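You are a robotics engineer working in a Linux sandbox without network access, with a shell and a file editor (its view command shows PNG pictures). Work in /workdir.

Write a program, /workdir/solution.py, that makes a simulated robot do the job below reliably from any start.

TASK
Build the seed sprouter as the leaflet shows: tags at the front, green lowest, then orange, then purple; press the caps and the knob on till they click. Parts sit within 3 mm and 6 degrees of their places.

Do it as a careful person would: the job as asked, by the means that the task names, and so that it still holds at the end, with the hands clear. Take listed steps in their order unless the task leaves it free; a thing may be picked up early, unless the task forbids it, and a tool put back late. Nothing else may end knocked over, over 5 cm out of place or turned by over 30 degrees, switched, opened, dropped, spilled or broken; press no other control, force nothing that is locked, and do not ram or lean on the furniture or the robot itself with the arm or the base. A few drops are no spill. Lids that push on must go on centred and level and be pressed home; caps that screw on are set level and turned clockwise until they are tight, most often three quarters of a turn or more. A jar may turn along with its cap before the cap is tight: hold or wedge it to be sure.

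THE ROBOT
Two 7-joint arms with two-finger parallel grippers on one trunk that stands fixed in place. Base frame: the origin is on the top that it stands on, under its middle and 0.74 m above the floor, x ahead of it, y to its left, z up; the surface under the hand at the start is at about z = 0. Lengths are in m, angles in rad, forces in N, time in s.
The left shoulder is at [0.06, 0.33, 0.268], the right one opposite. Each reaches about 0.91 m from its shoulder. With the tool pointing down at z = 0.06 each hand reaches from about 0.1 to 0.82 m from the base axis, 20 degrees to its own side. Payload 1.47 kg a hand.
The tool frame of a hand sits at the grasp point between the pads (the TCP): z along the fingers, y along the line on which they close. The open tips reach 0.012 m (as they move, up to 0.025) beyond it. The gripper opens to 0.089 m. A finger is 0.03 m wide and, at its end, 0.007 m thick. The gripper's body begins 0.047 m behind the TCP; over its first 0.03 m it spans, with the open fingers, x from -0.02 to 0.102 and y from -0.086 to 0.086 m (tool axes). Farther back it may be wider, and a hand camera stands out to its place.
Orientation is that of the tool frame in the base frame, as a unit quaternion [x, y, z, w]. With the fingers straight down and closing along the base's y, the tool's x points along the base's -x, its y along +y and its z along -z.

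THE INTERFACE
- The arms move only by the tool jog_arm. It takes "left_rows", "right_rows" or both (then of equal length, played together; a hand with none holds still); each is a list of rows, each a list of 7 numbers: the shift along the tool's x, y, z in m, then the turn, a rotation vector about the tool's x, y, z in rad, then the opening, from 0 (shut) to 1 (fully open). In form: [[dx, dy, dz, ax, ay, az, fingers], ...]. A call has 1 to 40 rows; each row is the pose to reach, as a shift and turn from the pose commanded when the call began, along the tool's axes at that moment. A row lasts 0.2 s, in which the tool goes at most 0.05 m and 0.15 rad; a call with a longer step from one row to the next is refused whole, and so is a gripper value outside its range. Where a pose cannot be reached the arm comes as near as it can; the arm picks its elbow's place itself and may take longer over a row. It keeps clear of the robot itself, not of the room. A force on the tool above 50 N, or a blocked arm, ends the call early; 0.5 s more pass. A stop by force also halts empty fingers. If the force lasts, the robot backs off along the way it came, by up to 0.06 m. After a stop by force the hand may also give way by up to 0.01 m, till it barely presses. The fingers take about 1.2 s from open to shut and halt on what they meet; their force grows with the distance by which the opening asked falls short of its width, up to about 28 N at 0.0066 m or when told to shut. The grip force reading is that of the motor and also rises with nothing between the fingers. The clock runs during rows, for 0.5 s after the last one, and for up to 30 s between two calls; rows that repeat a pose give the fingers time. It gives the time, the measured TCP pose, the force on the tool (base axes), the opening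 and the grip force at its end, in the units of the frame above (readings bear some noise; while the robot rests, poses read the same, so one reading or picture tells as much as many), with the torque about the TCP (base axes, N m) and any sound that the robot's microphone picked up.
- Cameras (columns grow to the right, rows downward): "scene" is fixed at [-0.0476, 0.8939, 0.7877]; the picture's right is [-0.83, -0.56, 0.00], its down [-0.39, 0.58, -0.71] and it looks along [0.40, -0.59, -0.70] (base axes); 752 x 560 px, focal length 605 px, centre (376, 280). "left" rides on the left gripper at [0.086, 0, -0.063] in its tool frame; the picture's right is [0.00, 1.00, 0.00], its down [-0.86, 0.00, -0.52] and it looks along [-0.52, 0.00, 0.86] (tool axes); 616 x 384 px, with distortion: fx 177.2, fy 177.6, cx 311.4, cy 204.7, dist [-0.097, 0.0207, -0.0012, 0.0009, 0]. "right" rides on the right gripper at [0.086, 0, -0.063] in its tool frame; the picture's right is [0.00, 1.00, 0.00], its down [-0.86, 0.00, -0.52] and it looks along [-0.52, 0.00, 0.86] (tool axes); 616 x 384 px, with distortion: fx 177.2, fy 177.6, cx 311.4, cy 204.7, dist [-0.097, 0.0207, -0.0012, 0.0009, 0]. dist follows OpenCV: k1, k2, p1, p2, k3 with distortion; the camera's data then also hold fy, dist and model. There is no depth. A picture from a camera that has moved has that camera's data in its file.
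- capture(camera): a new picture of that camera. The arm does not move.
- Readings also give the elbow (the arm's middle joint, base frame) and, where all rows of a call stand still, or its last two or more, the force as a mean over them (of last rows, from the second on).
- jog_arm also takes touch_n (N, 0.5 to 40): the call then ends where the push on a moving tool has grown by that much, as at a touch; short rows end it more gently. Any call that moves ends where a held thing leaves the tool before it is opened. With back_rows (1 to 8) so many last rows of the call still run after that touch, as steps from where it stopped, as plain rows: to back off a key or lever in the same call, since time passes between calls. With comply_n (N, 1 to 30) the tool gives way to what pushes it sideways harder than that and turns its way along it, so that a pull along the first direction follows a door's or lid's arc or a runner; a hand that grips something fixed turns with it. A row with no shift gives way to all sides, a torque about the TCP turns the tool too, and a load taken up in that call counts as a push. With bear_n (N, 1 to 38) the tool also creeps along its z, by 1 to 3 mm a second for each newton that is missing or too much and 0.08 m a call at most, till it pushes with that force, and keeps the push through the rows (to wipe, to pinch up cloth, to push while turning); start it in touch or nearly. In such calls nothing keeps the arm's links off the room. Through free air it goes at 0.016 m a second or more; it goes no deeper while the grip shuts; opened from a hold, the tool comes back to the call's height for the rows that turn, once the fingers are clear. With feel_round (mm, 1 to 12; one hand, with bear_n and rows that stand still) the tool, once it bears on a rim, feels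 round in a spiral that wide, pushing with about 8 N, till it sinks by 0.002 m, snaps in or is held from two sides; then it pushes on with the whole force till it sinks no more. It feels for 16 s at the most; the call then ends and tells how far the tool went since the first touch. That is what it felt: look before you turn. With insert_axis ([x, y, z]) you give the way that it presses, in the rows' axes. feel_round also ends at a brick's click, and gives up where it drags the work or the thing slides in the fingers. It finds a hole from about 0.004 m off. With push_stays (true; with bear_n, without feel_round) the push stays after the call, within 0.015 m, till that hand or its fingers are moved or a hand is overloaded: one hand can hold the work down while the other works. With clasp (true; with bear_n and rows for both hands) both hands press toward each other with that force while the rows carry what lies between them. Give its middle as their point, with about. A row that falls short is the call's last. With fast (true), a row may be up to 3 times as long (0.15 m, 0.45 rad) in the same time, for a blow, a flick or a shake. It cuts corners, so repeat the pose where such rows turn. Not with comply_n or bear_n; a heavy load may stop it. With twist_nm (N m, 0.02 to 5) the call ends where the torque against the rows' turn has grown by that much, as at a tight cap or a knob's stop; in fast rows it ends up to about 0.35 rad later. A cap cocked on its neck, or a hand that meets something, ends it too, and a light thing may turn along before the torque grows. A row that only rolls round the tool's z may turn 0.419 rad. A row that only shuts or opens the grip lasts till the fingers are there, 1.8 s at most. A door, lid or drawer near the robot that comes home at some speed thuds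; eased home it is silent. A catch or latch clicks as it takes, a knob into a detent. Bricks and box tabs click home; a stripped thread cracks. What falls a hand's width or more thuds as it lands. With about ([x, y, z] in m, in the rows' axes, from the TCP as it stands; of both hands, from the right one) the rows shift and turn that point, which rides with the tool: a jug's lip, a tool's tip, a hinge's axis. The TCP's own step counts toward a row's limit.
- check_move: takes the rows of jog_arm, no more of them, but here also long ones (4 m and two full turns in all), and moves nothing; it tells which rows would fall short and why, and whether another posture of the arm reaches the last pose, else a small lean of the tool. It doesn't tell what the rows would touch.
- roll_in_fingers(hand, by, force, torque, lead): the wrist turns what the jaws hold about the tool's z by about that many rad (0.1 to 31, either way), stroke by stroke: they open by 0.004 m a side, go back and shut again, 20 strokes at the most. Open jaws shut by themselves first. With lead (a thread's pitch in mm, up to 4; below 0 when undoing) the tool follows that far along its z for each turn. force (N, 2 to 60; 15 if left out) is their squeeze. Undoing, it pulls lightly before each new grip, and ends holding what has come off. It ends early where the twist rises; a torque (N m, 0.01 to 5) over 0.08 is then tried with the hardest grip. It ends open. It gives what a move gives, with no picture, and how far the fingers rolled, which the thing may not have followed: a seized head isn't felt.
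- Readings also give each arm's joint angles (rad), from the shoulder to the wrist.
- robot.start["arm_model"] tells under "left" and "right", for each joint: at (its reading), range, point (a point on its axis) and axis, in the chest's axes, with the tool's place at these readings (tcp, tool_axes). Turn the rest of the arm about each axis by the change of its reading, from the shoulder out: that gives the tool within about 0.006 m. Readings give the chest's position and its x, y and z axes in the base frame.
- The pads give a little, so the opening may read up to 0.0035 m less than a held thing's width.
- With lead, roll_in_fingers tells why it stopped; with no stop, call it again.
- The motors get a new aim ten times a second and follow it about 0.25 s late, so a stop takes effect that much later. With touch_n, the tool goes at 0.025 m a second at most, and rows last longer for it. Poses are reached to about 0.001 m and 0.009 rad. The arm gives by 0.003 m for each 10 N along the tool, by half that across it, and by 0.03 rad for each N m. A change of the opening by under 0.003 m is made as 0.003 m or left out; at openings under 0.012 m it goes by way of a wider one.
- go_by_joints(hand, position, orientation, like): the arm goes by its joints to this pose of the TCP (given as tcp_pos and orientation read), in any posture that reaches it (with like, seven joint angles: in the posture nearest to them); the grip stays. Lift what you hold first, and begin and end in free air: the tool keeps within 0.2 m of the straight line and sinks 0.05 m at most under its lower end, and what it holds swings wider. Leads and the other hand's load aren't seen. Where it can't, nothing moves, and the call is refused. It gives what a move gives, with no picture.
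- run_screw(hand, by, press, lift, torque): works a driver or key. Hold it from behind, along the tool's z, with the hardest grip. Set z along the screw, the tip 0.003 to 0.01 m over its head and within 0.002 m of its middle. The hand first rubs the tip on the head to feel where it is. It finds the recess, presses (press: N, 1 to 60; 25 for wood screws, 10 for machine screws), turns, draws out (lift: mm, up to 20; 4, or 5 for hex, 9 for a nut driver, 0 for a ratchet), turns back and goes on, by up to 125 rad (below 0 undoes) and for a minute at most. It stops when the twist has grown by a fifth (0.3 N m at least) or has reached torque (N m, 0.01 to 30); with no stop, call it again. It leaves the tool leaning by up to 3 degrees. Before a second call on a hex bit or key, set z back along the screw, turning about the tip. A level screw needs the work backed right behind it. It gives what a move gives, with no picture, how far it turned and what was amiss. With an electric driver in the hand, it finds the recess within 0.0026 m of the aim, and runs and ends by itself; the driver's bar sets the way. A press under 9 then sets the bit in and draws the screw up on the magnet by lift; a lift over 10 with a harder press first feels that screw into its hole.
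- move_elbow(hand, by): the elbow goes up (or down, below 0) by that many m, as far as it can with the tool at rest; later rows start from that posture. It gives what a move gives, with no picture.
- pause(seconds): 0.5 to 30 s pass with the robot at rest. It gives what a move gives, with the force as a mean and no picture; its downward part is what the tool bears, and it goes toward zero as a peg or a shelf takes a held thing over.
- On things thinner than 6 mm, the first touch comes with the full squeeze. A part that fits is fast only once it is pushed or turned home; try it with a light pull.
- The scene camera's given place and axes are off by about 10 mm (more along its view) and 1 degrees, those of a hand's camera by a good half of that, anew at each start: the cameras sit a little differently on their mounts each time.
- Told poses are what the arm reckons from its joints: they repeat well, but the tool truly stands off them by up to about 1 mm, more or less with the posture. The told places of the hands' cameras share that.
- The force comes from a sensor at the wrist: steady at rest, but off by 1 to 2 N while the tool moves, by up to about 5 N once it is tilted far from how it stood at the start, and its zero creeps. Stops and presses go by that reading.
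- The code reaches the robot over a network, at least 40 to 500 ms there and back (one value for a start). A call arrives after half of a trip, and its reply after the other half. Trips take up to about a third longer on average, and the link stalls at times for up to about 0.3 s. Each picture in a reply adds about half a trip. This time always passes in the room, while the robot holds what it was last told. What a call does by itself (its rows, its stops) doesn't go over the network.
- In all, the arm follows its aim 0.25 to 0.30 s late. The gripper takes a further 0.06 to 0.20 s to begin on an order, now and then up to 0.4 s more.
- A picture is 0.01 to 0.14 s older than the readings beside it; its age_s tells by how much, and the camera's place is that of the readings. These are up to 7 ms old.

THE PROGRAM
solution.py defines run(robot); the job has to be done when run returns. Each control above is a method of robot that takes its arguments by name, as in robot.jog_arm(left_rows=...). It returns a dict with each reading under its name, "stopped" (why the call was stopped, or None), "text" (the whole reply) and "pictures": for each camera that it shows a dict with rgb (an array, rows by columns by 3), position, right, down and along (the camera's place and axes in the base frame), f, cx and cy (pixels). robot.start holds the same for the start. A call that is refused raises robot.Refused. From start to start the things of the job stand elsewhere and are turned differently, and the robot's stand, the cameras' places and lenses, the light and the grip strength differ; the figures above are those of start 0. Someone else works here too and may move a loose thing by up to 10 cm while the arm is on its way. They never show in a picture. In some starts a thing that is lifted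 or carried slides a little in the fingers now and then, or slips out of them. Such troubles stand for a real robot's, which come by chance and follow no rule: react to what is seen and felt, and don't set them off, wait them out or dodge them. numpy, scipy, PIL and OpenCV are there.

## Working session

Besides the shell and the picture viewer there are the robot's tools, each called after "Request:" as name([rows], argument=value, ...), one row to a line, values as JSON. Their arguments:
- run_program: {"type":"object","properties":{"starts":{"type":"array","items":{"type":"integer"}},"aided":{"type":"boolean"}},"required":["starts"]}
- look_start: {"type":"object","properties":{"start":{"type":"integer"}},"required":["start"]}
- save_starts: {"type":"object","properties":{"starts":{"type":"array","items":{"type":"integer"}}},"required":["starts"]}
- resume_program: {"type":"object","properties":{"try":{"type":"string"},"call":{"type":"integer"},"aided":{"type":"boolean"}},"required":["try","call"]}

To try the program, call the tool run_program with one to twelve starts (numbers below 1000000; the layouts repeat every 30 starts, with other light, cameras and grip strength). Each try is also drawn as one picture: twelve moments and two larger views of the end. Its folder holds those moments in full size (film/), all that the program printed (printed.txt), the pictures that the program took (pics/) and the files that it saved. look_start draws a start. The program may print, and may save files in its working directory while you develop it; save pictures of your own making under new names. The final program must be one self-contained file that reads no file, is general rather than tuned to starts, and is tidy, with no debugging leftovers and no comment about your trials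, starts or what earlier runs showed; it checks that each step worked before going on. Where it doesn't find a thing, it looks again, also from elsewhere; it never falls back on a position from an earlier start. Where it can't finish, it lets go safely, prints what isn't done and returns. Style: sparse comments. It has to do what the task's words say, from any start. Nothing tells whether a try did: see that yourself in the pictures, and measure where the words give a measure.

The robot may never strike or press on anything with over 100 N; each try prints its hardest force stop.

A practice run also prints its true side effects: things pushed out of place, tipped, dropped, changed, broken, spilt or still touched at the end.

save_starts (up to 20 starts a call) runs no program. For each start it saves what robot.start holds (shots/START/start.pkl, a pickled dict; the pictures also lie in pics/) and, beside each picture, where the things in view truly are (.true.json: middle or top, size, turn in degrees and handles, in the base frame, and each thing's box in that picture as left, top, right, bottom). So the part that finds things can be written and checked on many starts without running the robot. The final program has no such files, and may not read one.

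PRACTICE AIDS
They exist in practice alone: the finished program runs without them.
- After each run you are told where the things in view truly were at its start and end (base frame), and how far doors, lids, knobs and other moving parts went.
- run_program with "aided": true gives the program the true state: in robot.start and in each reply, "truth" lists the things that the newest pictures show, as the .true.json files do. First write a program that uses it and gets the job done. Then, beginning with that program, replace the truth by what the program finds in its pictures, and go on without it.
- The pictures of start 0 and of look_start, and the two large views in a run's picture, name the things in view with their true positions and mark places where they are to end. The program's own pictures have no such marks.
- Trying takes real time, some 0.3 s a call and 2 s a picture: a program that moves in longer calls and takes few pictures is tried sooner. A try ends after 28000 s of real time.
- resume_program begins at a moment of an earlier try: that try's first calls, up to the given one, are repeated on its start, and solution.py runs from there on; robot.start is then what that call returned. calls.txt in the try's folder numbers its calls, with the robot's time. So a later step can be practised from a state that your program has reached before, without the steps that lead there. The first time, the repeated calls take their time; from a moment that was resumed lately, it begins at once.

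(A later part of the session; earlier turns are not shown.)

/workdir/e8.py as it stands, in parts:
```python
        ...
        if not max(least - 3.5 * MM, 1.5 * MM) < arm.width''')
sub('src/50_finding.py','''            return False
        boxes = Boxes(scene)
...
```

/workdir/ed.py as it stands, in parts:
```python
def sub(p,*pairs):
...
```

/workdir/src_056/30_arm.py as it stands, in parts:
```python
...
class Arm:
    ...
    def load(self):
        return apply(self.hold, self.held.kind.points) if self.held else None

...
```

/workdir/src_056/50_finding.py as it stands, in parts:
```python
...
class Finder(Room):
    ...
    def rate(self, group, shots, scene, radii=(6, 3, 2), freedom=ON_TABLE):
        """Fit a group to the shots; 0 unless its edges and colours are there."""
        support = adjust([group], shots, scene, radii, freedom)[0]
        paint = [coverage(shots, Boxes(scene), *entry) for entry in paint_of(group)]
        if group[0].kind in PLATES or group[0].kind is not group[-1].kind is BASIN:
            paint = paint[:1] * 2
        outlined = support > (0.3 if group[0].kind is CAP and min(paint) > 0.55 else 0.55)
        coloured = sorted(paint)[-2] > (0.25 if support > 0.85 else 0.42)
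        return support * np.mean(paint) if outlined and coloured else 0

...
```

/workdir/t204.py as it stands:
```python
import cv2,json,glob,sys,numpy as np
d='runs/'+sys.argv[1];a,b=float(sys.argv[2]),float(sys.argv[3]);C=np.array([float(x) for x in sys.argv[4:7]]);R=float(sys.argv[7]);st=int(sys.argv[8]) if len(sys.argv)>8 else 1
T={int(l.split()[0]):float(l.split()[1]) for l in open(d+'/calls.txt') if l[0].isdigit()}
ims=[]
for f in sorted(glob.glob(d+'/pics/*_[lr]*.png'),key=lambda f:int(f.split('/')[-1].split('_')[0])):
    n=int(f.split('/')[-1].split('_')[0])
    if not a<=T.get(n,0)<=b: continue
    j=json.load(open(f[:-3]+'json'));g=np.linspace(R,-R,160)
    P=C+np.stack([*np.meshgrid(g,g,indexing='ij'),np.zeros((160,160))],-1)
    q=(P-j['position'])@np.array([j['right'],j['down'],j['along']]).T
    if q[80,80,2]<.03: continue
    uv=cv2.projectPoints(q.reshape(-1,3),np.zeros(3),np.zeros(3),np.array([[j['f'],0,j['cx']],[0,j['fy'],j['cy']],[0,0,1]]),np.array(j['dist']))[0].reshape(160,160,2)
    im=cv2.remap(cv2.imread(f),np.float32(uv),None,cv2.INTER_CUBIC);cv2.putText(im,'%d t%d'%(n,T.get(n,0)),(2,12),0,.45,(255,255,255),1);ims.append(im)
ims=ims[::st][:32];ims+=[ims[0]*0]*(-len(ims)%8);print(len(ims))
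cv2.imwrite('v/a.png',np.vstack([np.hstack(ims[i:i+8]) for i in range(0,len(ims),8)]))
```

View /workdir/runs/056_start234/film.png

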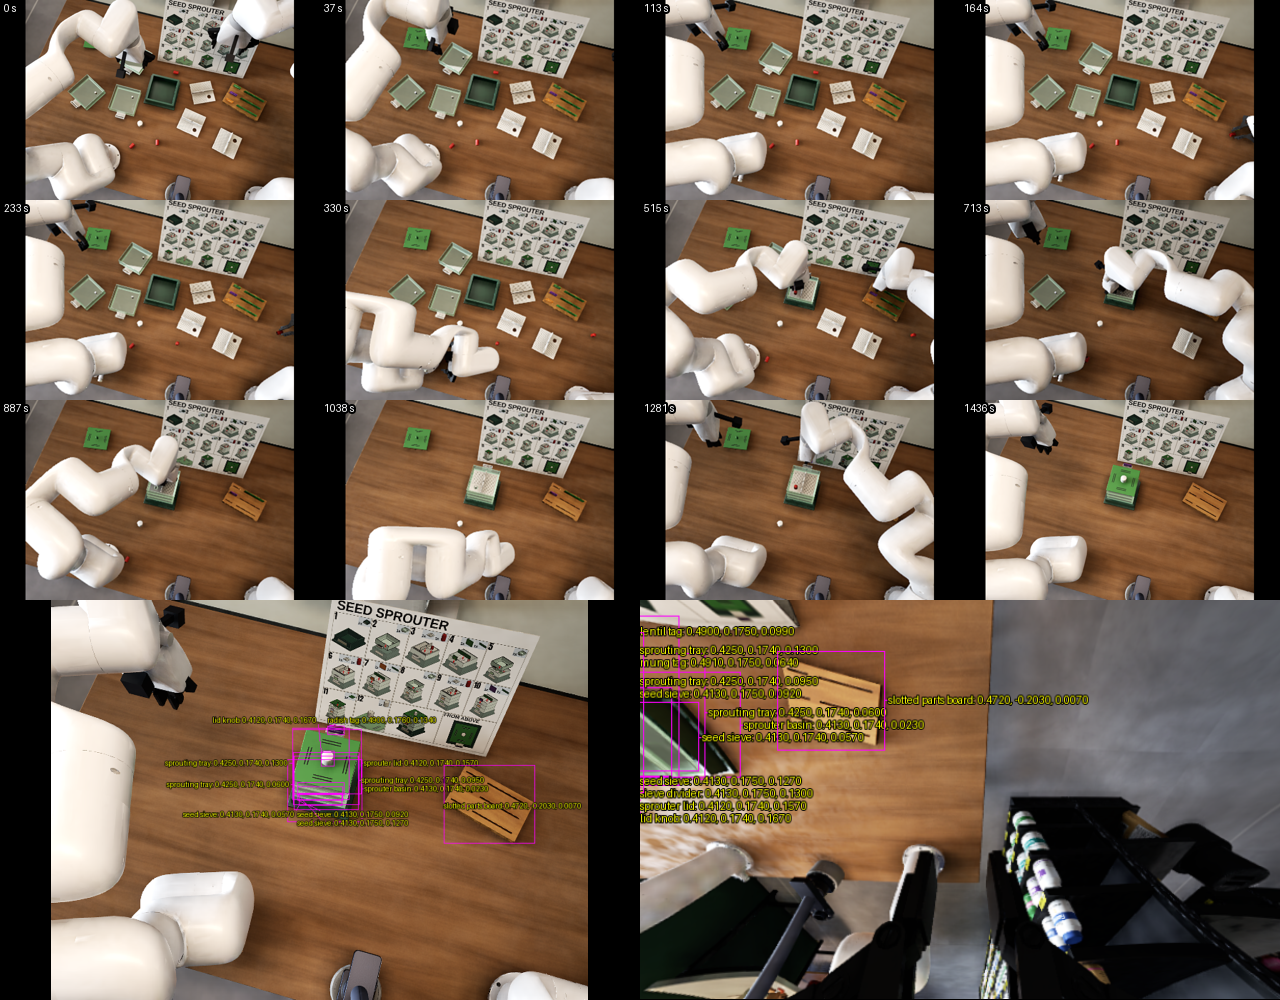

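```bash
cd /workdir && python3 - <<'E'
from ed import sub
sub('src/50_finding.py','sorted(paint)[-2] >','min(sorted(paint)[-2:]) >')
E
./build.sh; ls shots/24 shots/24/*; python3 - <<'E'
import json,glob
f=glob.glob('/workdir/shots/24/**/*scene*.true.json',recursive=True)[0]
d=json.load(open(f))
for t in (d if isinstance(d,list) else d['things']): print(t['name'],t.get('centre'),t.get('turn'))
E
sed -n 400,600p runs/056_start234/calls.txt | awk '{printf "%s %s %s | ", $1,$2,$4}'; cat src/30_arm.py src/40_motion.py
```

```text
shots/24/start.pkl

shots/24:
pics
start.pkl

shots/24/pics:
000_left.json
000_left.png
000_left.true.json
000_right.json
000_right.png
000_right.true.json
000_scene.json
000_scene.png
000_scene.true.json
sprouter basin [0.413, 0.174, 0.023] None
sprouting tray [0.312, 0.325, 0.021] None
seed sieve [0.311, 0.012, 0.014] None
sieve divider [0.427, -0.215, 0.017] None
mung tag [0.528, -0.155, 0.019] None
sprouting tray [0.527, 0.344, 0.021] None
seed sieve [0.464, -0.006, 0.014] None
sieve divider [0.465, -0.227, 0.017] None
lentil tag [0.451, -0.132, 0.019] None
seed sieve [0.262, -0.16, 0.014] None
sieve divider [0.503, -0.238, 0.017] None
radish tag [0.49, -0.143, 0.019] None
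sprouting tray [0.304, 0.508, 0.021] None
sprouter lid [0.601, 0.559, 0.013] None
siphon cap [0.14, 0.237, 0.008] None
siphon cap [0.183, 0.135, 0.008] None
400 856.5 capture | 401 858.3 jog_arm | 402 858.4 capture | 403 859.5 jog_arm | 404 862.2 jog_arm | 405 863.8 jog_arm | 406 865.0 jog_arm | 407 866.6 jog_arm | 408 875.2 jog_arm | 409 878.0 jog_arm | 410 878.1 capture | 411 879.3 jog_arm | 412 887.3 jog_arm | 413 888.6 jog_arm | 414 890.4 jog_arm | 415 890.5 capture | 416 892.1 jog_arm | 417 892.9 jog_arm | 418 896.9 jog_arm | 419 898.5 jog_arm | 420 904.2 jog_arm | 421 905.3 go_by_joints | 422 905.4 capture | 423 907.7 jog_arm | 424 907.8 capture | 425 908.8 jog_arm | 426 911.6 jog_arm | 427 913.6 jog_arm | 428 914.6 jog_arm | 429 916.4 jog_arm | 430 922.4 jog_arm | 431 922.5 capture | 432 931.6 jog_arm | 433 933.5 jog_arm | 434 933.6 capture | 435 934.7 jog_arm | 436 937.5 jog_arm | 437 939.5 jog_arm | 438 940.7 jog_arm | 439 942.7 jog_arm | 440 947.4 jog_arm | 441 947.5 capture | 442 951.4 jog_arm | 443 956.9 jog_arm | 444 956.9 capture | 445 961.9 jog_arm | 446 968.6 jog_arm | 447 968.7 capture | 448 975.3 jog_arm | 449 975.4 capture | 450 985.4 jog_arm | 451 987.6 jog_arm | 452 987.6 capture | 453 988.8 jog_arm | 454 991.6 jog_arm | 455 993.4 jog_arm | 456 994.9 jog_arm | 457 996.7 jog_arm | 458 1007.5 jog_arm | 459 1008.5 jog_arm | 460 1008.6 capture | 461 1010.9 jog_arm | 462 1011.0 capture | 463 1012.1 jog_arm | 464 1014.9 jog_arm | 465 1016.7 jog_arm | 466 1017.7 jog_arm | 467 1019.5 jog_arm | 468 1025.8 jog_arm | 469 1025.9 capture | 470 1035.0 jog_arm | 471 1037.7 jog_arm | 472 1037.8 capture | 473 1038.9 jog_arm | 474 1041.7 jog_arm | 475 1043.5 jog_arm | 476 1045.0 jog_arm | 477 1047.1 jog_arm | 478 1055.9 jog_arm | 479 1057.9 jog_arm | 480 1058.0 capture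 | 481 1060.2 jog_arm | 482 1060.2 capture | 483 1064.6 jog_arm | 484 1064.6 capture | 485 1067.2 jog_arm | 486 1067.2 capture | 487 1068.4 jog_arm | 488 1071.2 jog_arm | 489 1073.1 jog_arm | 490 1074.3 jog_arm | 491 1076.1 jog_arm | 492 1081.3 jog_arm | 493 1081.4 capture | 494 1090.5 jog_arm | 495 1092.9 jog_arm | 496 1092.9 capture | 497 1094.0 jog_arm | 498 1096.8 jog_arm | 499 1098.6 jog_arm | 500 1101.0 jog_arm | 501 1102.4 jog_arm | 502 1106.0 jog_arm | 503 1106.7 jog_arm | 504 1110.5 jog_arm | 505 1111.7 jog_arm | 506 1113.5 jog_arm | 507 1116.9 jog_arm | 508 1118.8 go_by_joints | 509 1118.8 capture | 510 1127.3 jog_arm | 511 1135.9 jog_arm | 512 1139.7 jog_arm | 513 1139.7 capture | 514 1141.8 jog_arm | 515 1141.9 capture | 516 1143.1 jog_arm | 517 1145.9 jog_arm | 518 1147.3 jog_arm | 519 1148.6 jog_arm | 520 1150.0 jog_arm | 521 1155.6 jog_arm | 522 1156.4 jog_arm | 523 1160.9 jog_arm | 524 1162.4 jog_arm | 525 1164.2 jog_arm | 526 1173.0 jog_arm | 527 1173.1 capture | 528 1177.0 jog_arm | 529 1177.0 capture | 530 1178.2 jog_arm | 531 1181.0 jog_arm | 532 1182.3 jog_arm | 533 1183.5 jog_arm | 534 1184.9 jog_arm | 535 1191.0 jog_arm | 536 1191.8 jog_arm | 537 1196.1 jog_arm | 538 1197.3 jog_arm | 539 1199.1 jog_arm | 540 1203.6 jog_arm | 541 1210.2 jog_arm | 542 1210.3 capture | 543 1212.6 jog_arm | 544 1212.7 capture | 545 1213.8 jog_arm | 546 1216.6 jog_arm | 547 1217.8 jog_arm | 548 1219.0 jog_arm | 549 1220.5 jog_arm | 550 1224.8 jog_arm | 551 1226.2 go_by_joints | 552 1226.3 capture | 553 1227.5 jog_arm | 554 1233.7 jog_arm | 555 1234.9 jog_arm | 556 1238.0 jog_arm | 557 1239.2 jog_arm | 558 1244.4 jog_arm | 559 1245.4 jog_arm | 560 1246.4 jog_arm | 561 1247.4 jog_arm | 562 1248.4 jog_arm | 563 1249.4 jog_arm | 564 1250.4 jog_arm | 565 1251.4 jog_arm | 566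 1252.4 jog_arm | 567 1253.3 jog_arm | 568 1254.1 jog_arm | 569 1255.1 jog_arm | 570 1257.1 jog_arm | 571 1263.2 jog_arm | 572 1263.2 capture | 573 1266.9 jog_arm | 574 1267.0 capture | 575 1268.0 jog_arm | 576 1270.9 jog_arm | 577 1272.3 jog_arm | 578 1273.5 jog_arm | 579 1275.1 jog_arm | 580 1277.9 jog_arm | 581 1280.9 jog_arm | 582 1281.0 capture | 583 1282.1 jog_arm | 584 1289.3 jog_arm | 585 1290.7 jog_arm | 586 1292.5 jog_arm | 587 1292.5 capture | 588 1296.7 jog_arm | 589 1296.8 capture | 590 1300.4 jog_arm | 591 1300.5 capture | 592 1301.5 jog_arm | 593 1304.3 jog_arm | 594 1305.7 jog_arm | 595 1306.9 jog_arm | 596 1308.3 jog_arm | 597 1316.9 jog_arm | 598 1319.9 jog_arm | 599 1320.0 capture | 600 1321.0 jog_arm | 

UPPER_ARM = np.array([0.0525, 0, 0.293])
FOREARM = np.array([-0.0775, 0, 0.3425])
WRIST_TO_TCP = np.array([-0.076, 0, 0.2468])
HALF_TURN = np.diag([-1.0, -1.0, 1.0])
LOWEST = np.array([-2.6, -1.9, -1.6, 0.55, -1.9, 0.12, -2.95])
HIGHEST = np.array([2.6, 1.9, 1.6, 3.05, 1.9, 2.6, 2.95])
DOWN = turn(EX * PI)
TIP = 0.025
COLUMN = 0.062
FULL_OPENING = 0.0888
POLE = Thing(Kind("pole", [box(-150, 52, -52, 52, 0, 70), box(-150, 72, -32, 32, 60, 103),
                           box(-150, 20, -30, 30, 103, 900)]), np.eye(4))


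class Trouble(Exception):
    """A step did not go as planned."""


class Blocked(Trouble):
    """An arm cannot get to where it should."""


class Lost(Trouble):
    """A thing cannot be found."""


def about_z(a):
    c, s, o = np.cos(a), np.sin(a), np.zeros_like(a)
    return np.stack([c, -s, o, s, c, o, o, o, o + 1], -1).reshape(np.shape(a) + (3, 3))


def about_y(a):
    c, s, o = np.cos(a), np.sin(a), np.zeros_like(a)
    return np.stack([c, o, s, o, o + 1, o, -s, o, c], -1).reshape(np.shape(a) + (3, 3))


@lru_cache(64)
def hand_balls(opening):
    """Spheres (x, y, z, radius) that fill the gripper, in the tool frame."""
    w = opening / MM / 2
    half = [(x, w + 3.5, z, 3.5) for x in (-11.5, -4, 4, 11.5) for z in (21.5, 15, 9)]
    half += [(x, w + 6, z, 6) for x in (-9, 0, 9) for z in (3, -5, -13)]
    half += [(x, w + 9, -22, 10) for x in (-8, 8)]
    half += [(0, 22 + w, -38, 16), (0, 40 + 0.65 * w, -56, 18)]
    half += [(x, 26, z, 25) for x in (-15, 15) for z in (-74, -110, -145)]
    half += [(-48, 14, z, 16) for z in (-110, -132)]
    balls = half + [(x, -y, z, r) for x, y, z, r in half] + [(60, 0, -98, 12), (88, 0, -72, 20)]
    return np.array(balls) * MM


def moved(T, balls):
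    return np.c_[apply(T, balls[:, :3]), balls[:, 3]]


def ball_gap(A, B):
    return (norm(A[:, None, :3] - B[None, :, :3], axis=2) - A[:, None, 3] - B[None, :, 3]).min()


def path(stops, step, swing=0.13):
    """Poses from the first stop through the others, at most that far apart."""
    poses = []
    for A, B in zip(stops, stops[1:]):
        v = untwist(inv(A) @ B)
        n = int(max(norm(v[:3]) / step, norm(v[3:]) / swing)) + 1
        poses += [A @ twist(v * k / n) for k in range(1, n + 1)]
    return poses


def backed(T, distance):
    """A tool pose drawn back as nearly upward as its finger gap and the pole's clamp allow."""
    under_clamp = (abs(apply(T, TIP * EZ)) < (0.1, 0.06, 0.1)).all()
    up = -T[:3, 2] if under_clamp else EZ - T[:3, 1] * T[2, 1]
    return shift(*up * distance / norm(up)) @ T


class Arm:
    def __init__(self, robot, side):
        self.robot, self.side = robot, side
        model = robot.start["arm_model"][side]
        self.shoulder = np.add(robot.start["chest position"], model["point"][0])
        self.outward = np.sign(self.shoulder[1])
        self.signs = np.where(np.arange(7) % 2, 1, np.sign(model["axis"][0][2]))
        self.column = np.array([[*self.shoulder[:2], z, COLUMN] for z in np.arange(0, 0.3, 0.04)])
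        self.stand = np.vstack([self.column, [*self.shoulder, 0.115]])
        self.gains = white_balance(robot.start["pictures"][side]["rgb"])
        self.mount, self.clicked = np.zeros(6), False
        self.held = self.hold = self.first_hold = None
        self.read(robot.start)
        self.aim, self.opening = self.pose, self.width

    def read(self, reply):
        self.q = np.array(reply[self.side + "_joint angles"])
        self.pose = self.forward(self.q)[0]
        self.pose[:3, 3] = reply[self.side + "_tcp_pos"]
        self.width = reply[self.side + "_gripper_width"]
        self.force = np.array(reply[self.side + "_wrist_force"])
        if self.held:
            self.held.pose = self.pose @ self.hold

    def forward(self, q):
        """The tool pose, and spheres around the links from the shoulder out."""
        q = q * self.signs
        upper = about_z(q[0]) @ about_y(q[1]) @ about_z(q[2])
        fore = upper @ about_y(q[3])
        hand = fore @ about_z(q[4]) @ about_y(q[5])
        elbow = self.shoulder + upper @ UPPER_ARM
        wrist = elbow + fore @ FOREARM
        T = shift(*(wrist + hand @ WRIST_TO_TCP))
        T[:3, :3] = hand @ about_z(q[6]) @ HALF_TURN
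        balls = [[*(self.shoulder + upper[:, 2] * z), 0.085] for z in (0, 0.1, 0.2)]
        balls += [[*elbow, 0.115], [*(wrist - fore[:, 2] * 0.27), 0.09]]
        balls += [[*(wrist - fore[:, 2] * z), 0.075] for z in (0.18, 0.09, 0)]
        balls += [[*(T[:3, 3] - T[:3, 2] * z), 0.055] for z in (0.26, 0.19)]
        return T, np.array(balls)

    def posture(self, T):
        """The most relaxed joint angles for a tool pose and their cost, or None."""
        q7 = np.linspace(LOWEST[6], HIGHEST[6], 237)
        hand = T[:3, :3] @ HALF_TURN @ about_z(-q7)
        v = (self.shoulder - T[:3, 3]) @ hand + WRIST_TO_TCP
        a, b = norm(UPPER_ARM), norm(FOREARM)
        straight = np.arctan2(*UPPER_ARM[::2]) - np.arctan2(*FOREARM[::2])
        found = []
        with np.errstate(invalid="ignore"):
            q4 = straight + np.arccos(((v * v).sum(1) - a * a - b * b) / (2 * a * b))
            u = -FOREARM - about_y(-q4) @ UPPER_ARM
            bend = np.arccos(u[:, 2] / np.hypot(v[:, 0], v[:, 2]))
            for way in (1, -1):
                q6 = wrap(np.arctan2(-v[:, 0], v[:, 2]) + way * bend)
                w = np.einsum("nij,nj->ni", about_y(q6), v)
                q5 = wrap(np.arctan2(0, u[:, 0]) - np.arctan2(w[:, 1], w[:, 0]))
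                R = hand @ about_y(-q6) @ about_z(-q5) @ about_y(-q4)
                for s in (1, -1):
                    found.append(np.c_[np.arctan2(s * R[:, 1, 2], s * R[:, 0, 2]),
                                       s * np.arccos(R[:, 2, 2]),
                                       np.arctan2(s * R[:, 2, 1], -s * R[:, 2, 0]), q4, q5, q6, q7])
        Q = np.vstack(found)
        # With the upper arm upright, joints 1 and 3 share an axis.
        share = Q[:, 2] * (abs(Q[:, 1]) < 0.06)
        Q[:, 0], Q[:, 2] = wrap(Q[:, 0] + share), Q[:, 2] - share
        Q[:, 1] *= np.cos(share)
        Q = Q[((Q >= LOWEST) & (Q <= HIGHEST)).all(1)]
        if not len(Q):
            return None
        cost = (0.5 * Q[:, 2] ** 2 + 8 * (np.sin(Q[:, 1]) * np.sin(Q[:, 2])) ** 2
                + 0.15 * Q[:, 4] ** 2 + 2 * np.maximum(abs(Q[:, 6]) - 2.2, 0) ** 2
                + 3 * np.maximum(1.1 - Q[:, 3], 0) ** 2 + 10 * np.maximum(Q[:, 3] - 2.8, 0) ** 2
                + 8 * np.maximum(0.45 - Q[:, 5], 0) ** 2)
        return Q[cost.argmin()] * self.signs, cost.min()

    def strain(self, point):
        """How far a point lies from the distance at which the arm works best."""
        return abs(norm(self.shoulder - point) - 0.48)

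    @property
    def load(self):
        return apply(self.hold, self.held.kind.points) if self.held else None

    def hand(self, T, opening=None):
        return moved(T, hand_balls(max(self.width, self.opening) if opening is None else opening))

    def balls(self, q):
        T, links = self.forward(q)
        return np.vstack([links, self.hand(T)])

    def jog(self, poses, **options):
        """Play tool poses as rows, keeping track of the pose that is commanded."""
        for first in range(0, len(poses), 40):
            part = poses[first:first + 40]
            fingers = min(self.opening / FULL_OPENING, 1.0)
            rows = [untwist(inv(self.aim) @ T).tolist() + [float(fingers)] for T in part]
            try:
                reply = self.robot.jog_arm(**{self.side + "_rows": rows}, **options)
            except self.robot.Refused as refusal:
                raise Blocked("the %s arm fell behind" % self.side) from refusal
            self.read(reply)
            self.clicked |= any(row.startswith("heard") and ("snap" in row or "click" in row)
                                for row in reply["text"].splitlines())
            if reply["stopped"]:
                way = path([self.aim, *part], 0.3 * MM, 0.01)
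                self.aim = min(way, key=lambda T: np.dot(gap(T, self.pose), (1, 0.1)))
            else:
                self.aim = part[-1]
            error = untwist(inv(self.aim) @ self.pose)
            if norm(self.force) < 3 and not reply["stopped"]:
                astray = norm(error[:3]) > 1.5 * MM or norm(error[3:]) > 0.015
                self.aim = self.aim @ twist(error * (1 if astray else 0.2))
            if self.held and self.width < 1.2 * MM:
                thing, self.held = self.held, None
                thing.astray = True
                raise Trouble("the %s left the fingers" % thing.kind.name)
            if reply["stopped"]:
                break
        return reply

    def follow(self, poses):
        reply = self.jog(poses)
        distance, angle = gap(self.pose, poses[-1])
        if reply["stopped"] or distance > 6 * MM or angle > 0.04:
            self.aim = self.pose
            raise Blocked("the %s arm did not arrive (%s)" % (self.side, reply["stopped"]))

    def move(self, *stops, step=0.04):
        self.follow(path([self.aim, *stops], step))

    def feel(self, T, force, step=2 * MM):
        """Go slowly toward T until the push has grown by force."""
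        return self.jog(path([self.aim, T], step), touch_n=force)

    def press(self, limit, travel):
        """Push down a little harder each time until something clicks, then ease off."""
        lowest, zero = self.aim[2, 3] - travel, self.force[2]
        for _ in range(20):
            if self.clicked or self.force[2] - zero > limit or self.pose[2, 3] < lowest:
                break
            if self.jog([raised(self.aim, -1.5 * MM)] * 2)["stopped"]:
                break
            self.note("press", self.force, (self.pose[2, 3] - lowest) / MM)
        self.jog([raised(self.aim, self.pose[2, 3] - self.aim[2, 3])])

    def grip(self, opening):
        self.opening = opening
        return self.jog([self.aim])


def tool_down(x, y, z, camera_side):
    return flat(x, y, z, camera_side) @ DOWN


class Room:
    """What stands on the table, and how the arms get around it."""

    def __init__(self, robot):
        self.robot = robot
        self.arms = [Arm(robot, "left"), Arm(robot, "right")]
        self.things = []

    def other(self, arm):
        return self.arms[arm is self.arms[0]]

    def obstacles(self, *ignored, extra=()):
        skip = ignored + tuple(arm.held for arm in self.arms)
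        return Boxes([t for t in self.things if t not in skip] + [POLE, *extra])

    def clearance(self, arm, q, boxes, T=None, opening=None, load=None):
        """Least room around an arm and its load, leaving out the other arm's moving links."""
        reached, links = arm.forward(q)
        T = reached if T is None else T
        load = np.zeros((0, 4)) if load is None else np.c_[apply(T, load), np.zeros(len(load))]
        balls = np.vstack([links[3:], arm.hand(T, opening), load])
        room = np.minimum(boxes.distance(balls[:, :3]), balls[:, 2]) - balls[:, 3]
        hand = np.vstack([arm.hand(T, FULL_OPENING), load])
        own = np.vstack([arm.column, links[:3] - [0, 0, 0, 0.025]])
        return min(room.min(), ball_gap(hand, own) - 0.017,
                   ball_gap(links[6:], arm.stand) + 0.02,
                   ball_gap(np.vstack([links[3:], hand]), self.other(arm).stand) - 0.017)

    def escape(self, arm, T):
        """The way out from a column so near that only wide open fingers keep clear of it."""
        for owner in self.arms:
            if ball_gap(arm.hand(T, 0.03), owner.column) < 0.028:
                away = (T[:3, 3] - owner.shoulder) * [1, 1, 0]
                return shift(*0.025 * away / norm(away))
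        return None

    def waypoints(self, arm, goal, limit):
        """Postures to pass after the start and before the goal, the plainest choices first."""
        def above(T, z, pull, swing):
            inward = np.r_[(arm.shoulder - T[:3, 3])[:2], 0]
            T = shift(*np.cross(inward, EZ) * swing / norm(inward)) @ raised(T, max(z - T[2, 3], 0))
            for share in np.linspace(pull, 1, 6):
                found = arm.posture(shift(*inward * (1 - 0.4 / norm(inward)) * share) @ T)
                if found and found[1] < limit:
                    return [found[0]]
            return []

        yield [], []
        for swing, pull, z in product((0, 0.1, -0.1), (0, 1), (0.14, 0.2, 0.26, 0.32, 0.38)):
            yield [above(T, z, pull, swing) if swing or pull or T[2, 3] < z else []
                   for T in (arm.pose, goal)]

    def route(self, arm, goal):
        """Joint angles along a clear way to goal."""
        end = arm.posture(goal)
        if end is None:
            raise Blocked("the %s arm cannot reach that far" % arm.side)
        boxes, load = self.obstacles(), arm.load
        rooms = np.array([self.clearance(arm, q, boxes, load=load) for q in (arm.q, end[0])])
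        ends = np.array([arm.pose[:3, 3], goal[:3, 3]])

        def clear(q, margin):
            away = norm(arm.forward(q)[0][:3, 3] - ends, axis=1)
            need = min(margin, *(rooms - 4 * MM + 4 * margin * away))
            return self.clearance(arm, q, boxes, load=load) >= need

        rolls, margins = (None, 0.5, 1, 0), [0.015] if arm.held else [0.03, 0.012]
        for roll_at, margin in [*product(rolls, margins), *product(rolls, [0.005])]:
            for first, last in self.waypoints(arm, goal, end[1] + 1.5):
                out, back, way = [arm.q] + first, last + [end[0]], []
                if roll_at is not None:
                    q = out[-1] + roll_at * (back[0] - out[-1])
                    out += [np.r_[q[:6], out[-1][6]], np.r_[q[:6], back[0][6]]]
                for a, b in zip(out + back, out[1:] + back):
                    length = gap(arm.forward(a)[0], arm.forward(b)[0])[0]
                    n = int(max(abs(b - a).max() / 0.12, length / 0.03)) + 1
                    way += list(np.linspace(a, b, n + 1)[1:])
                if all(clear(q, margin) for q in way):
                    return way
        raise Blocked("no clear way for the %s arm" % arm.side)

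    def make_way(self, arm, postures):
        """Swing the other arm aside if it stands near these postures of arm."""
        other = self.other(arm)
        swept = np.vstack([arm.balls(q) for q in postures])
        best, choice = ball_gap(swept, other.balls(other.q)[3:]), None
        for bearing in np.array([0, 25, 45, 65, 85]) * DEG * other.outward:
            if best > (0.09 if choice is None else 0.16):
                break
            x, y = other.shoulder[:2] + 0.38 * np.array([np.cos(bearing), np.sin(bearing)])
            roll = np.clip(other.q[6] * other.signs[6], -2, 2)
            T = tool_down(x, y, 0.34, bearing - roll)
            room = ball_gap(swept, other.balls(other.posture(T)[0])[3:])
            if room > best + 0.01:
                best, choice = room, T
        if choice is not None:
            self.drive(other, self.route(other, choice), choice)

    def drive(self, arm, way, goal):
        stops = [arm.forward(q)[0] for q in way[:-1]] + [goal]
        arm.follow(path([arm.aim, *stops], 0.045, 0.14))
        if norm(arm.forward(arm.q)[1][3] - arm.forward(way[-1])[1][3]) > 0.06:
            with suppress(self.robot.Refused):
                arm.read(self.robot.go_by_joints(
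                    hand=arm.side, position=goal[:3, 3].tolist(), like=way[-1].tolist(),
                    orientation=Rotation.from_matrix(goal[:3, :3]).as_quat().tolist()))
                arm.aim = arm.pose

    def travel(self, arm, goal, then=()):
        """Go to goal; then names tool poses that are to follow from there."""
        way = self.route(arm, goal)
        later = [found[0] for found in map(arm.posture, then) if found]
        self.make_way(arm, way[::-2] + later)
        self.drive(arm, way, goal)
```

```bash
cd /workdir && python3 t204.py 056_start234 895 1150 0.15 0.235 0.007 0.05
```

```text
24
```

View /workdir/v/a.png

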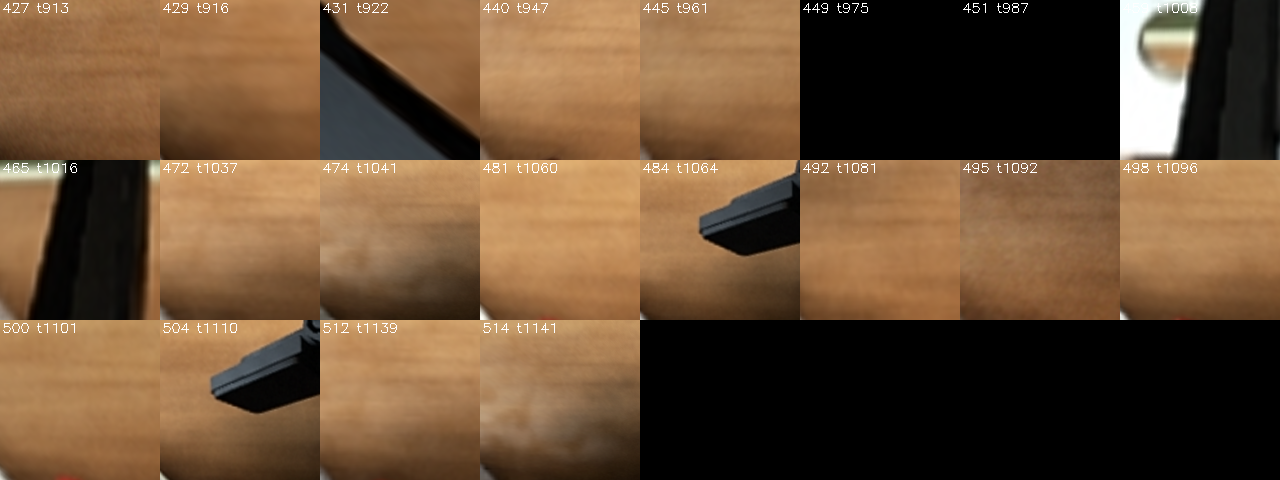

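```bash
cd /workdir && python3 t204.py 056_start234 900 1300 0.10 0.235 0.007 0.06; cp v/a.png v/b.png; python3 t204.py 056_start234 230 520 0.10 0.235 0.007 0.06
```

```text
32
32
```

View /workdir/v/a.png

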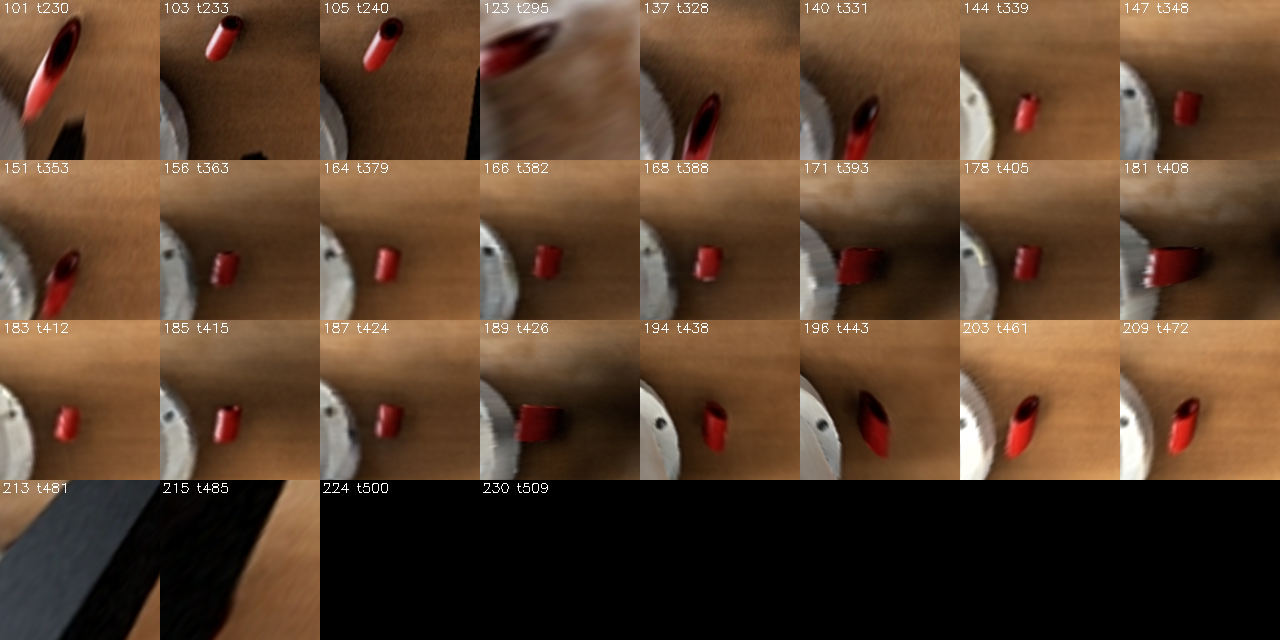

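View /workdir/v/b.png

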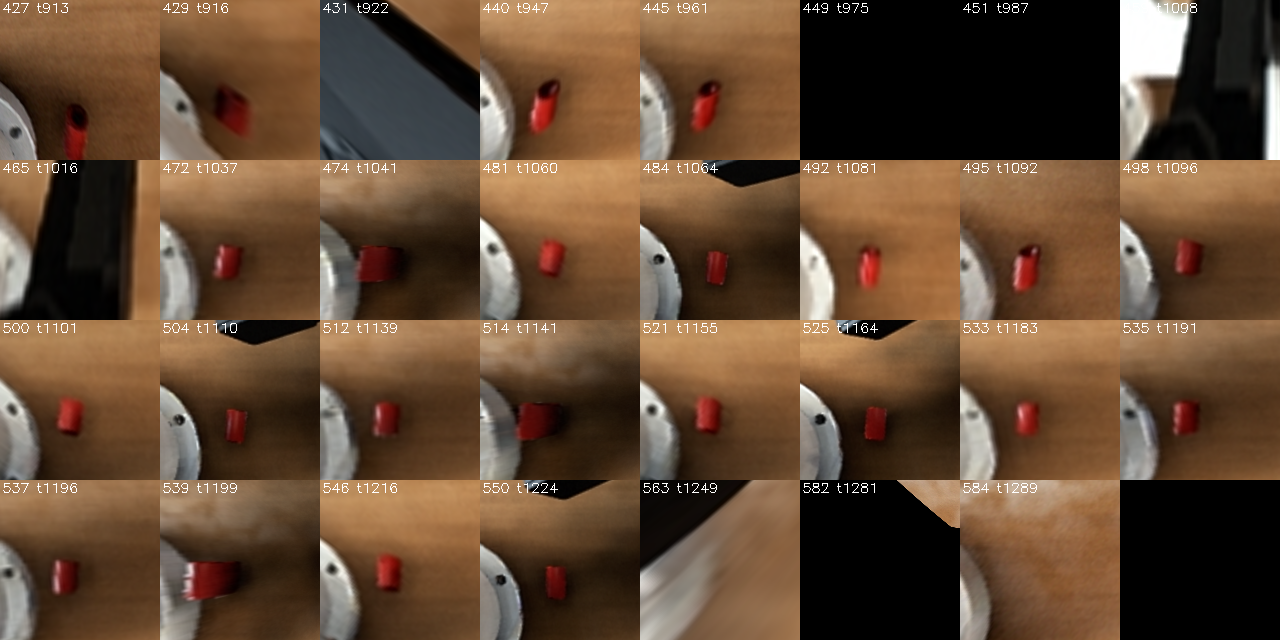

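```bash
cd /workdir && sed -n 85,200p runs/056_start234/calls.txt | awk '{printf "%s %s %s | ", $1,$2,substr($4,1,3)}'; ls runs/056_start234/pics/*_[lr]*.png | sed 's/.*\///' | sort -n | awk '{printf "%d:%s ", NR-2,$1}'; grep -n capture runs/056_start234/calls.txt | awk -F'[: ]' '{printf "%d:%s ", NR,$2}'
```

```text
85 197.9 jog | 86 199.3 jog | 87 200.4 jog | 88 201.8 jog | 89 207.9 jog | 90 209.3 go_ | 91 210.1 jog | 92 214.8 jog | 93 216.0 jog | 94 217.8 jog | 95 221.1 jog | 96 221.2 cap | 97 225.4 jog | 98 225.5 cap | 99 226.7 jog | 100 229.5 jog | 101 230.8 jog | 102 232.0 jog | 103 233.4 jog | 104 240.1 jog | 105 240.8 jog | 106 245.4 jog | 107 246.6 jog | 108 248.3 jog | 109 256.3 jog | 110 256.4 cap | 111 261.0 jog | 112 261.1 cap | 113 266.2 jog | 114 269.4 jog | 115 271.2 go_ | 116 271.3 cap | 117 275.0 jog | 118 275.1 cap | 119 281.0 jog | 120 282.7 go_ | 121 287.3 jog | 122 287.4 cap | 123 295.4 jog | 124 299.2 jog | 125 300.7 go_ | 126 300.8 cap | 127 303.2 jog | 128 305.4 jog | 129 312.4 jog | 130 315.0 jog | 131 316.4 jog | 132 318.9 jog | 133 318.9 cap | 134 321.3 jog | 135 321.4 cap | 136 328.1 jog | 137 328.2 cap | 138 330.5 jog | 139 330.6 cap | 140 331.6 jog | 141 334.4 jog | 142 336.4 jog | 143 338.1 jog | 144 339.9 jog | 145 346.2 jog | 146 346.2 cap | 147 348.8 jog | 148 348.8 cap | 149 351.5 jog | 150 351.6 cap | 151 353.9 jog | 152 353.9 cap | 153 361.2 jog | 154 361.2 cap | 155 363.6 jog | 156 363.7 cap | 157 364.8 jog | 158 366.6 jog | 159 373.8 jog | 160 373.9 cap | 161 375.6 jog | 162 375.7 cap | 163 376.7 jog | 164 379.5 jog | 165 380.9 jog | 166 382.1 jog | 167 383.5 jog | 168 388.7 jog | 169 388.8 cap | 170 389.8 jog | 171 393.7 jog | 172 395.0 jog | 173 396.8 jog | 174 396.9 cap | 175 400.6 jog | 176 402.3 go_ | 177 405.6 jog | 178 405.7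 cap | 179 407.2 jog | 180 407.3 cap | 181 408.3 jog | 182 411.1 jog | 183 412.5 jog | 184 413.7 jog | 185 415.1 jog | 186 423.1 jog | 187 424.8 go_ | 188 424.9 cap | 189 426.0 jog | 190 434.2 jog | 191 435.4 jog | 192 437.2 jog | 193 437.3 cap | 194 438.9 jog | 195 439.8 jog | 196 443.9 jog | 197 445.5 jog | 198 450.4 jog | 199 456.6 jog | 200 458.7 go_ | -1:000_left.png 0:000_right.png 1:006_left.png 2:010_left.png 3:013_left.png 4:017_left.png 5:019_right.png 6:022_right.png 7:024_right.png 8:030_right.png 9:033_left.png 10:035_left.png 11:038_left.png 12:040_left.png 13:045_right.png 14:048_right.png 15:052_right.png 16:054_right.png 17:058_left.png 18:062_right.png 19:064_right.png 20:080_right.png 21:084_right.png 22:086_right.png 23:101_right.png 24:103_right.png 25:105_right.png 26:121_right.png 27:123_right.png 28:137_right.png 29:140_right.png 30:144_left.png 31:147_left.png 32:151_right.png 33:156_left.png 34:164_left.png 35:166_left.png 36:168_left.png 37:171_left.png 38:178_left.png 39:181_left.png 40:183_left.png 41:185_left.png 42:187_left.png 43:189_left.png 44:194_left.png 45:196_left.png 46:203_left.png 47:209_left.png 48:213_right.png 49:215_right.png 50:224_right.png 51:230_right.png 52:238_left.png 53:241_left.png 54:248_left.png 55:267_right.png 56:269_right.png 57:279_right.png 58:286_right.png 59:289_right.png 60:291_right.png 61:299_right.png 62:309_right.png 63:312_left.png 64:314_left.png 65:323_left.png 66:328_left.png 67:330_left.png 68:332_left.png 69:340_left.png 70:345_left.png 71:352_right.png 72:354_right.png 73:362_right.png 74:384_right.png 75:386_right.png 76:393_right.png 77:401_right.png 78:403_right.png 79:405_right.png 80:413_right.png 81:427_right.png 82:429_left.png 83:431_left.png 84:440_left.png 85:445_left.png 86:449_left.png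 87:451_left.png 88:459_left.png 89:465_left.png 90:472_left.png 91:474_left.png 92:481_left.png 93:484_left.png 94:492_left.png 95:495_right.png 96:498_left.png 97:500_left.png 98:504_left.png 99:512_left.png 100:514_left.png 101:521_left.png 102:525_left.png 103:533_left.png 104:535_left.png 105:537_left.png 106:539_left.png 107:546_left.png 108:550_left.png 109:563_left.png 110:567_right.png 111:569_right.png 112:582_right.png 113:584_right.png 114:597_left.png 115:599_left.png 116:608_left.png 117:628_right.png 118:630_right.png 119:639_right.png 120:644_right.png 121:646_right.png 122:648_right.png 123:656_right.png 124:661_right.png 125:663_left.png 126:665_left.png 127:675_left.png 128:680_left.png 129:684_right.png 130:686_right.png 131:693_right.png 1:5 2:8 3:10 4:13 5:15 6:17 7:19 8:23 9:25 10:27 11:29 12:31 13:35 14:37 15:40 16:42 17:45 18:48 19:50 20:62 21:65 22:67 23:79 24:81 25:83 26:96 27:98 28:110 29:112 30:116 31:118 32:122 33:126 34:133 35:135 36:137 37:139 38:146 39:148 40:150 41:152 42:154 43:156 44:160 45:162 46:169 47:174 48:178 49:180 50:188 51:193 52:201 53:203 54:210 55:228 56:230 57:239 58:246 59:248 60:250 61:258 62:267 63:270 64:272 65:280 66:285 67:287 68:289 69:296 70:301 71:307 72:309 73:317 74:338 75:340 76:347 77:354 78:356 79:358 80:366 81:379 82:381 83:383 84:391 85:396 86:400 87:402 88:410 89:415 90:422 91:424 92:431 93:434 94:441 95:444 96:447 97:449 98:452 99:460 100:462 101:469 102:472 103:480 104:482 105:484 106:486 107:493 108:496 109:509 110:513 111:515 112:527 113:529 114:542 115:544 116:552 117:572 118:574 119:582 120:587 121:589 122:591 123:599 124:604 125:606 126:608 127:617 128:622 129:626 130:628 131:635 
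```

```bash
cd /workdir && cat > solution.py <<'E'
def run(robot):
    s=robot.start
    for k in ('left','right'):
        print(k,[s[k+x] for x in ('_tcp_pos','_orientation','_wrist_force','_gripper_width','_grip_force')])
    r=robot.capture(camera='left')
    print([t for t in r.get('truth',[]) if 'cap' in t['name']])
    r=robot.capture(camera='right')
    print([t for t in r.get('truth',[]) if 'cap' in t['name']])
E
```

```text
(no output)
```

Request:
resume_program(try="056_start234", call=142, aided=true)

```text
start 234: the program ran to its end; ended at 337 s after 2 calls; force stops 0; side effects: spr cap0 is still touched; picture: runs/057_start234/film.png
truly, at the start (base frame, m): sprouter basin middle [0.413, 0.174, 0.023], turned 91.0 degrees; sprouting tray middle [0.312, 0.325, 0.021], turned -90.0 degrees; seed sieve middle [0.311, 0.012, 0.014], turned 170.0 degrees; sieve divider middle [0.427, -0.215, 0.017], turned -107.0 degrees; mung tag middle [0.528, -0.155, 0.019], turned -107.0 degrees; sprouting tray middle [0.527, 0.344, 0.021], turned -106.0 degrees; seed sieve middle [0.464, -0.006, 0.014], turned -155.0 degrees; sieve divider middle [0.465, -0.227, 0.017], turned -107.0 degrees; lentil tag middle [0.451, -0.132, 0.019], turned -107.0 degrees; seed sieve middle [0.262, -0.16, 0.014], turned -102.0 degrees; sieve divider middle [0.503, -0.238, 0.017], turned -107.0 degrees; radish tag middle [0.49, -0.143, 0.019], turned -107.0 degrees; sprouting tray middle [0.304, 0.508, 0.021], turned -118.0 degrees; sprouter lid middle [0.601, 0.559, 0.013], turned -172.0 degrees; siphon cap middle [0.14, 0.237, 0.008], turned 151.0 degrees; siphon cap middle [0.183, 0.135, 0.008], turned -166.0 degrees
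truly, at the end (base frame, m): sprouter basin middle [0.413, 0.174, 0.023], turned 91.0 degrees; sprouting tray middle [0.312, 0.325, 0.021], turned -90.0 degrees; seed sieve middle [0.311, 0.012, 0.014], turned 170.0 degrees; sieve divider middle [0.427, -0.215, 0.017], turned -107.0 degrees; mung tag middle [0.528, -0.155, 0.019], turned -107.0 degrees; sprouting tray middle [0.527, 0.344, 0.021], turned -106.0 degrees; seed sieve middle [0.464, -0.006, 0.014], turned -155.0 degrees; sieve divider middle [0.465, -0.227, 0.017], turned -107.0 degrees; lentil tag middle [0.451, -0.132, 0.019], turned -107.0 degrees; seed sieve middle [0.262, -0.16, 0.014], turned -102.0 degrees; sieve divider middle [0.503, -0.238, 0.017], turned -107.0 degrees; radish tag middle [0.49, -0.143, 0.019], turned -107.0 degrees; sprouting tray middle [0.304, 0.508, 0.021], turned -118.0 degrees; sprouter lid middle [0.601, 0.559, 0.013], turned -172.0 degrees; siphon cap middle [0.081, 0.24, 0.007], turned 81.0 degrees; siphon cap middle [0.35, -0.35, 0.012], turned -102.0 degrees
left [[0.0821, 0.2345, 0.0307], [0.741, -0.601, -0.234, -0.188], [-0.5, -0.2, 0.0], 0.0276, 27.7]
right [[0.4397, -0.3294, 0.3395], [0.795, -0.607, 0.0, -0.001], [0.1, 0.2, 0.2], 0.0888, 0.0]
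[{'name': 'siphon cap', 'centre': [0.081, 0.24, 0.007], 'size': [0.015, 0.015, 0.024], 'yaw': 81.0, 'tilt': 88, 'foot_top_z': [-0.003, 0.017]}, {'name': 'siphon cap', 'centre': [0.35, -0.35, 0.012], 'size': [0.015, 0.015, 0.024], 'yaw': -102.0, 'tilt': 0, 'foot_top_z': [0.0, 0.024]}]
[{'name': 'siphon cap', 'centre': [0.081, 0.24, 0.007], 'size': [0.015, 0.015, 0.024], 'yaw': 81.0, 'tilt': 88, 'foot_top_z': [-0.003, 0.017]}, {'name': 'siphon cap', 'centre': [0.35, -0.35, 0.012], 'size': [0.015, 0.015, 0.024], 'yaw': -102.0, 'tilt': 0, 'foot_top_z': [0.0, 0.024]}]
```

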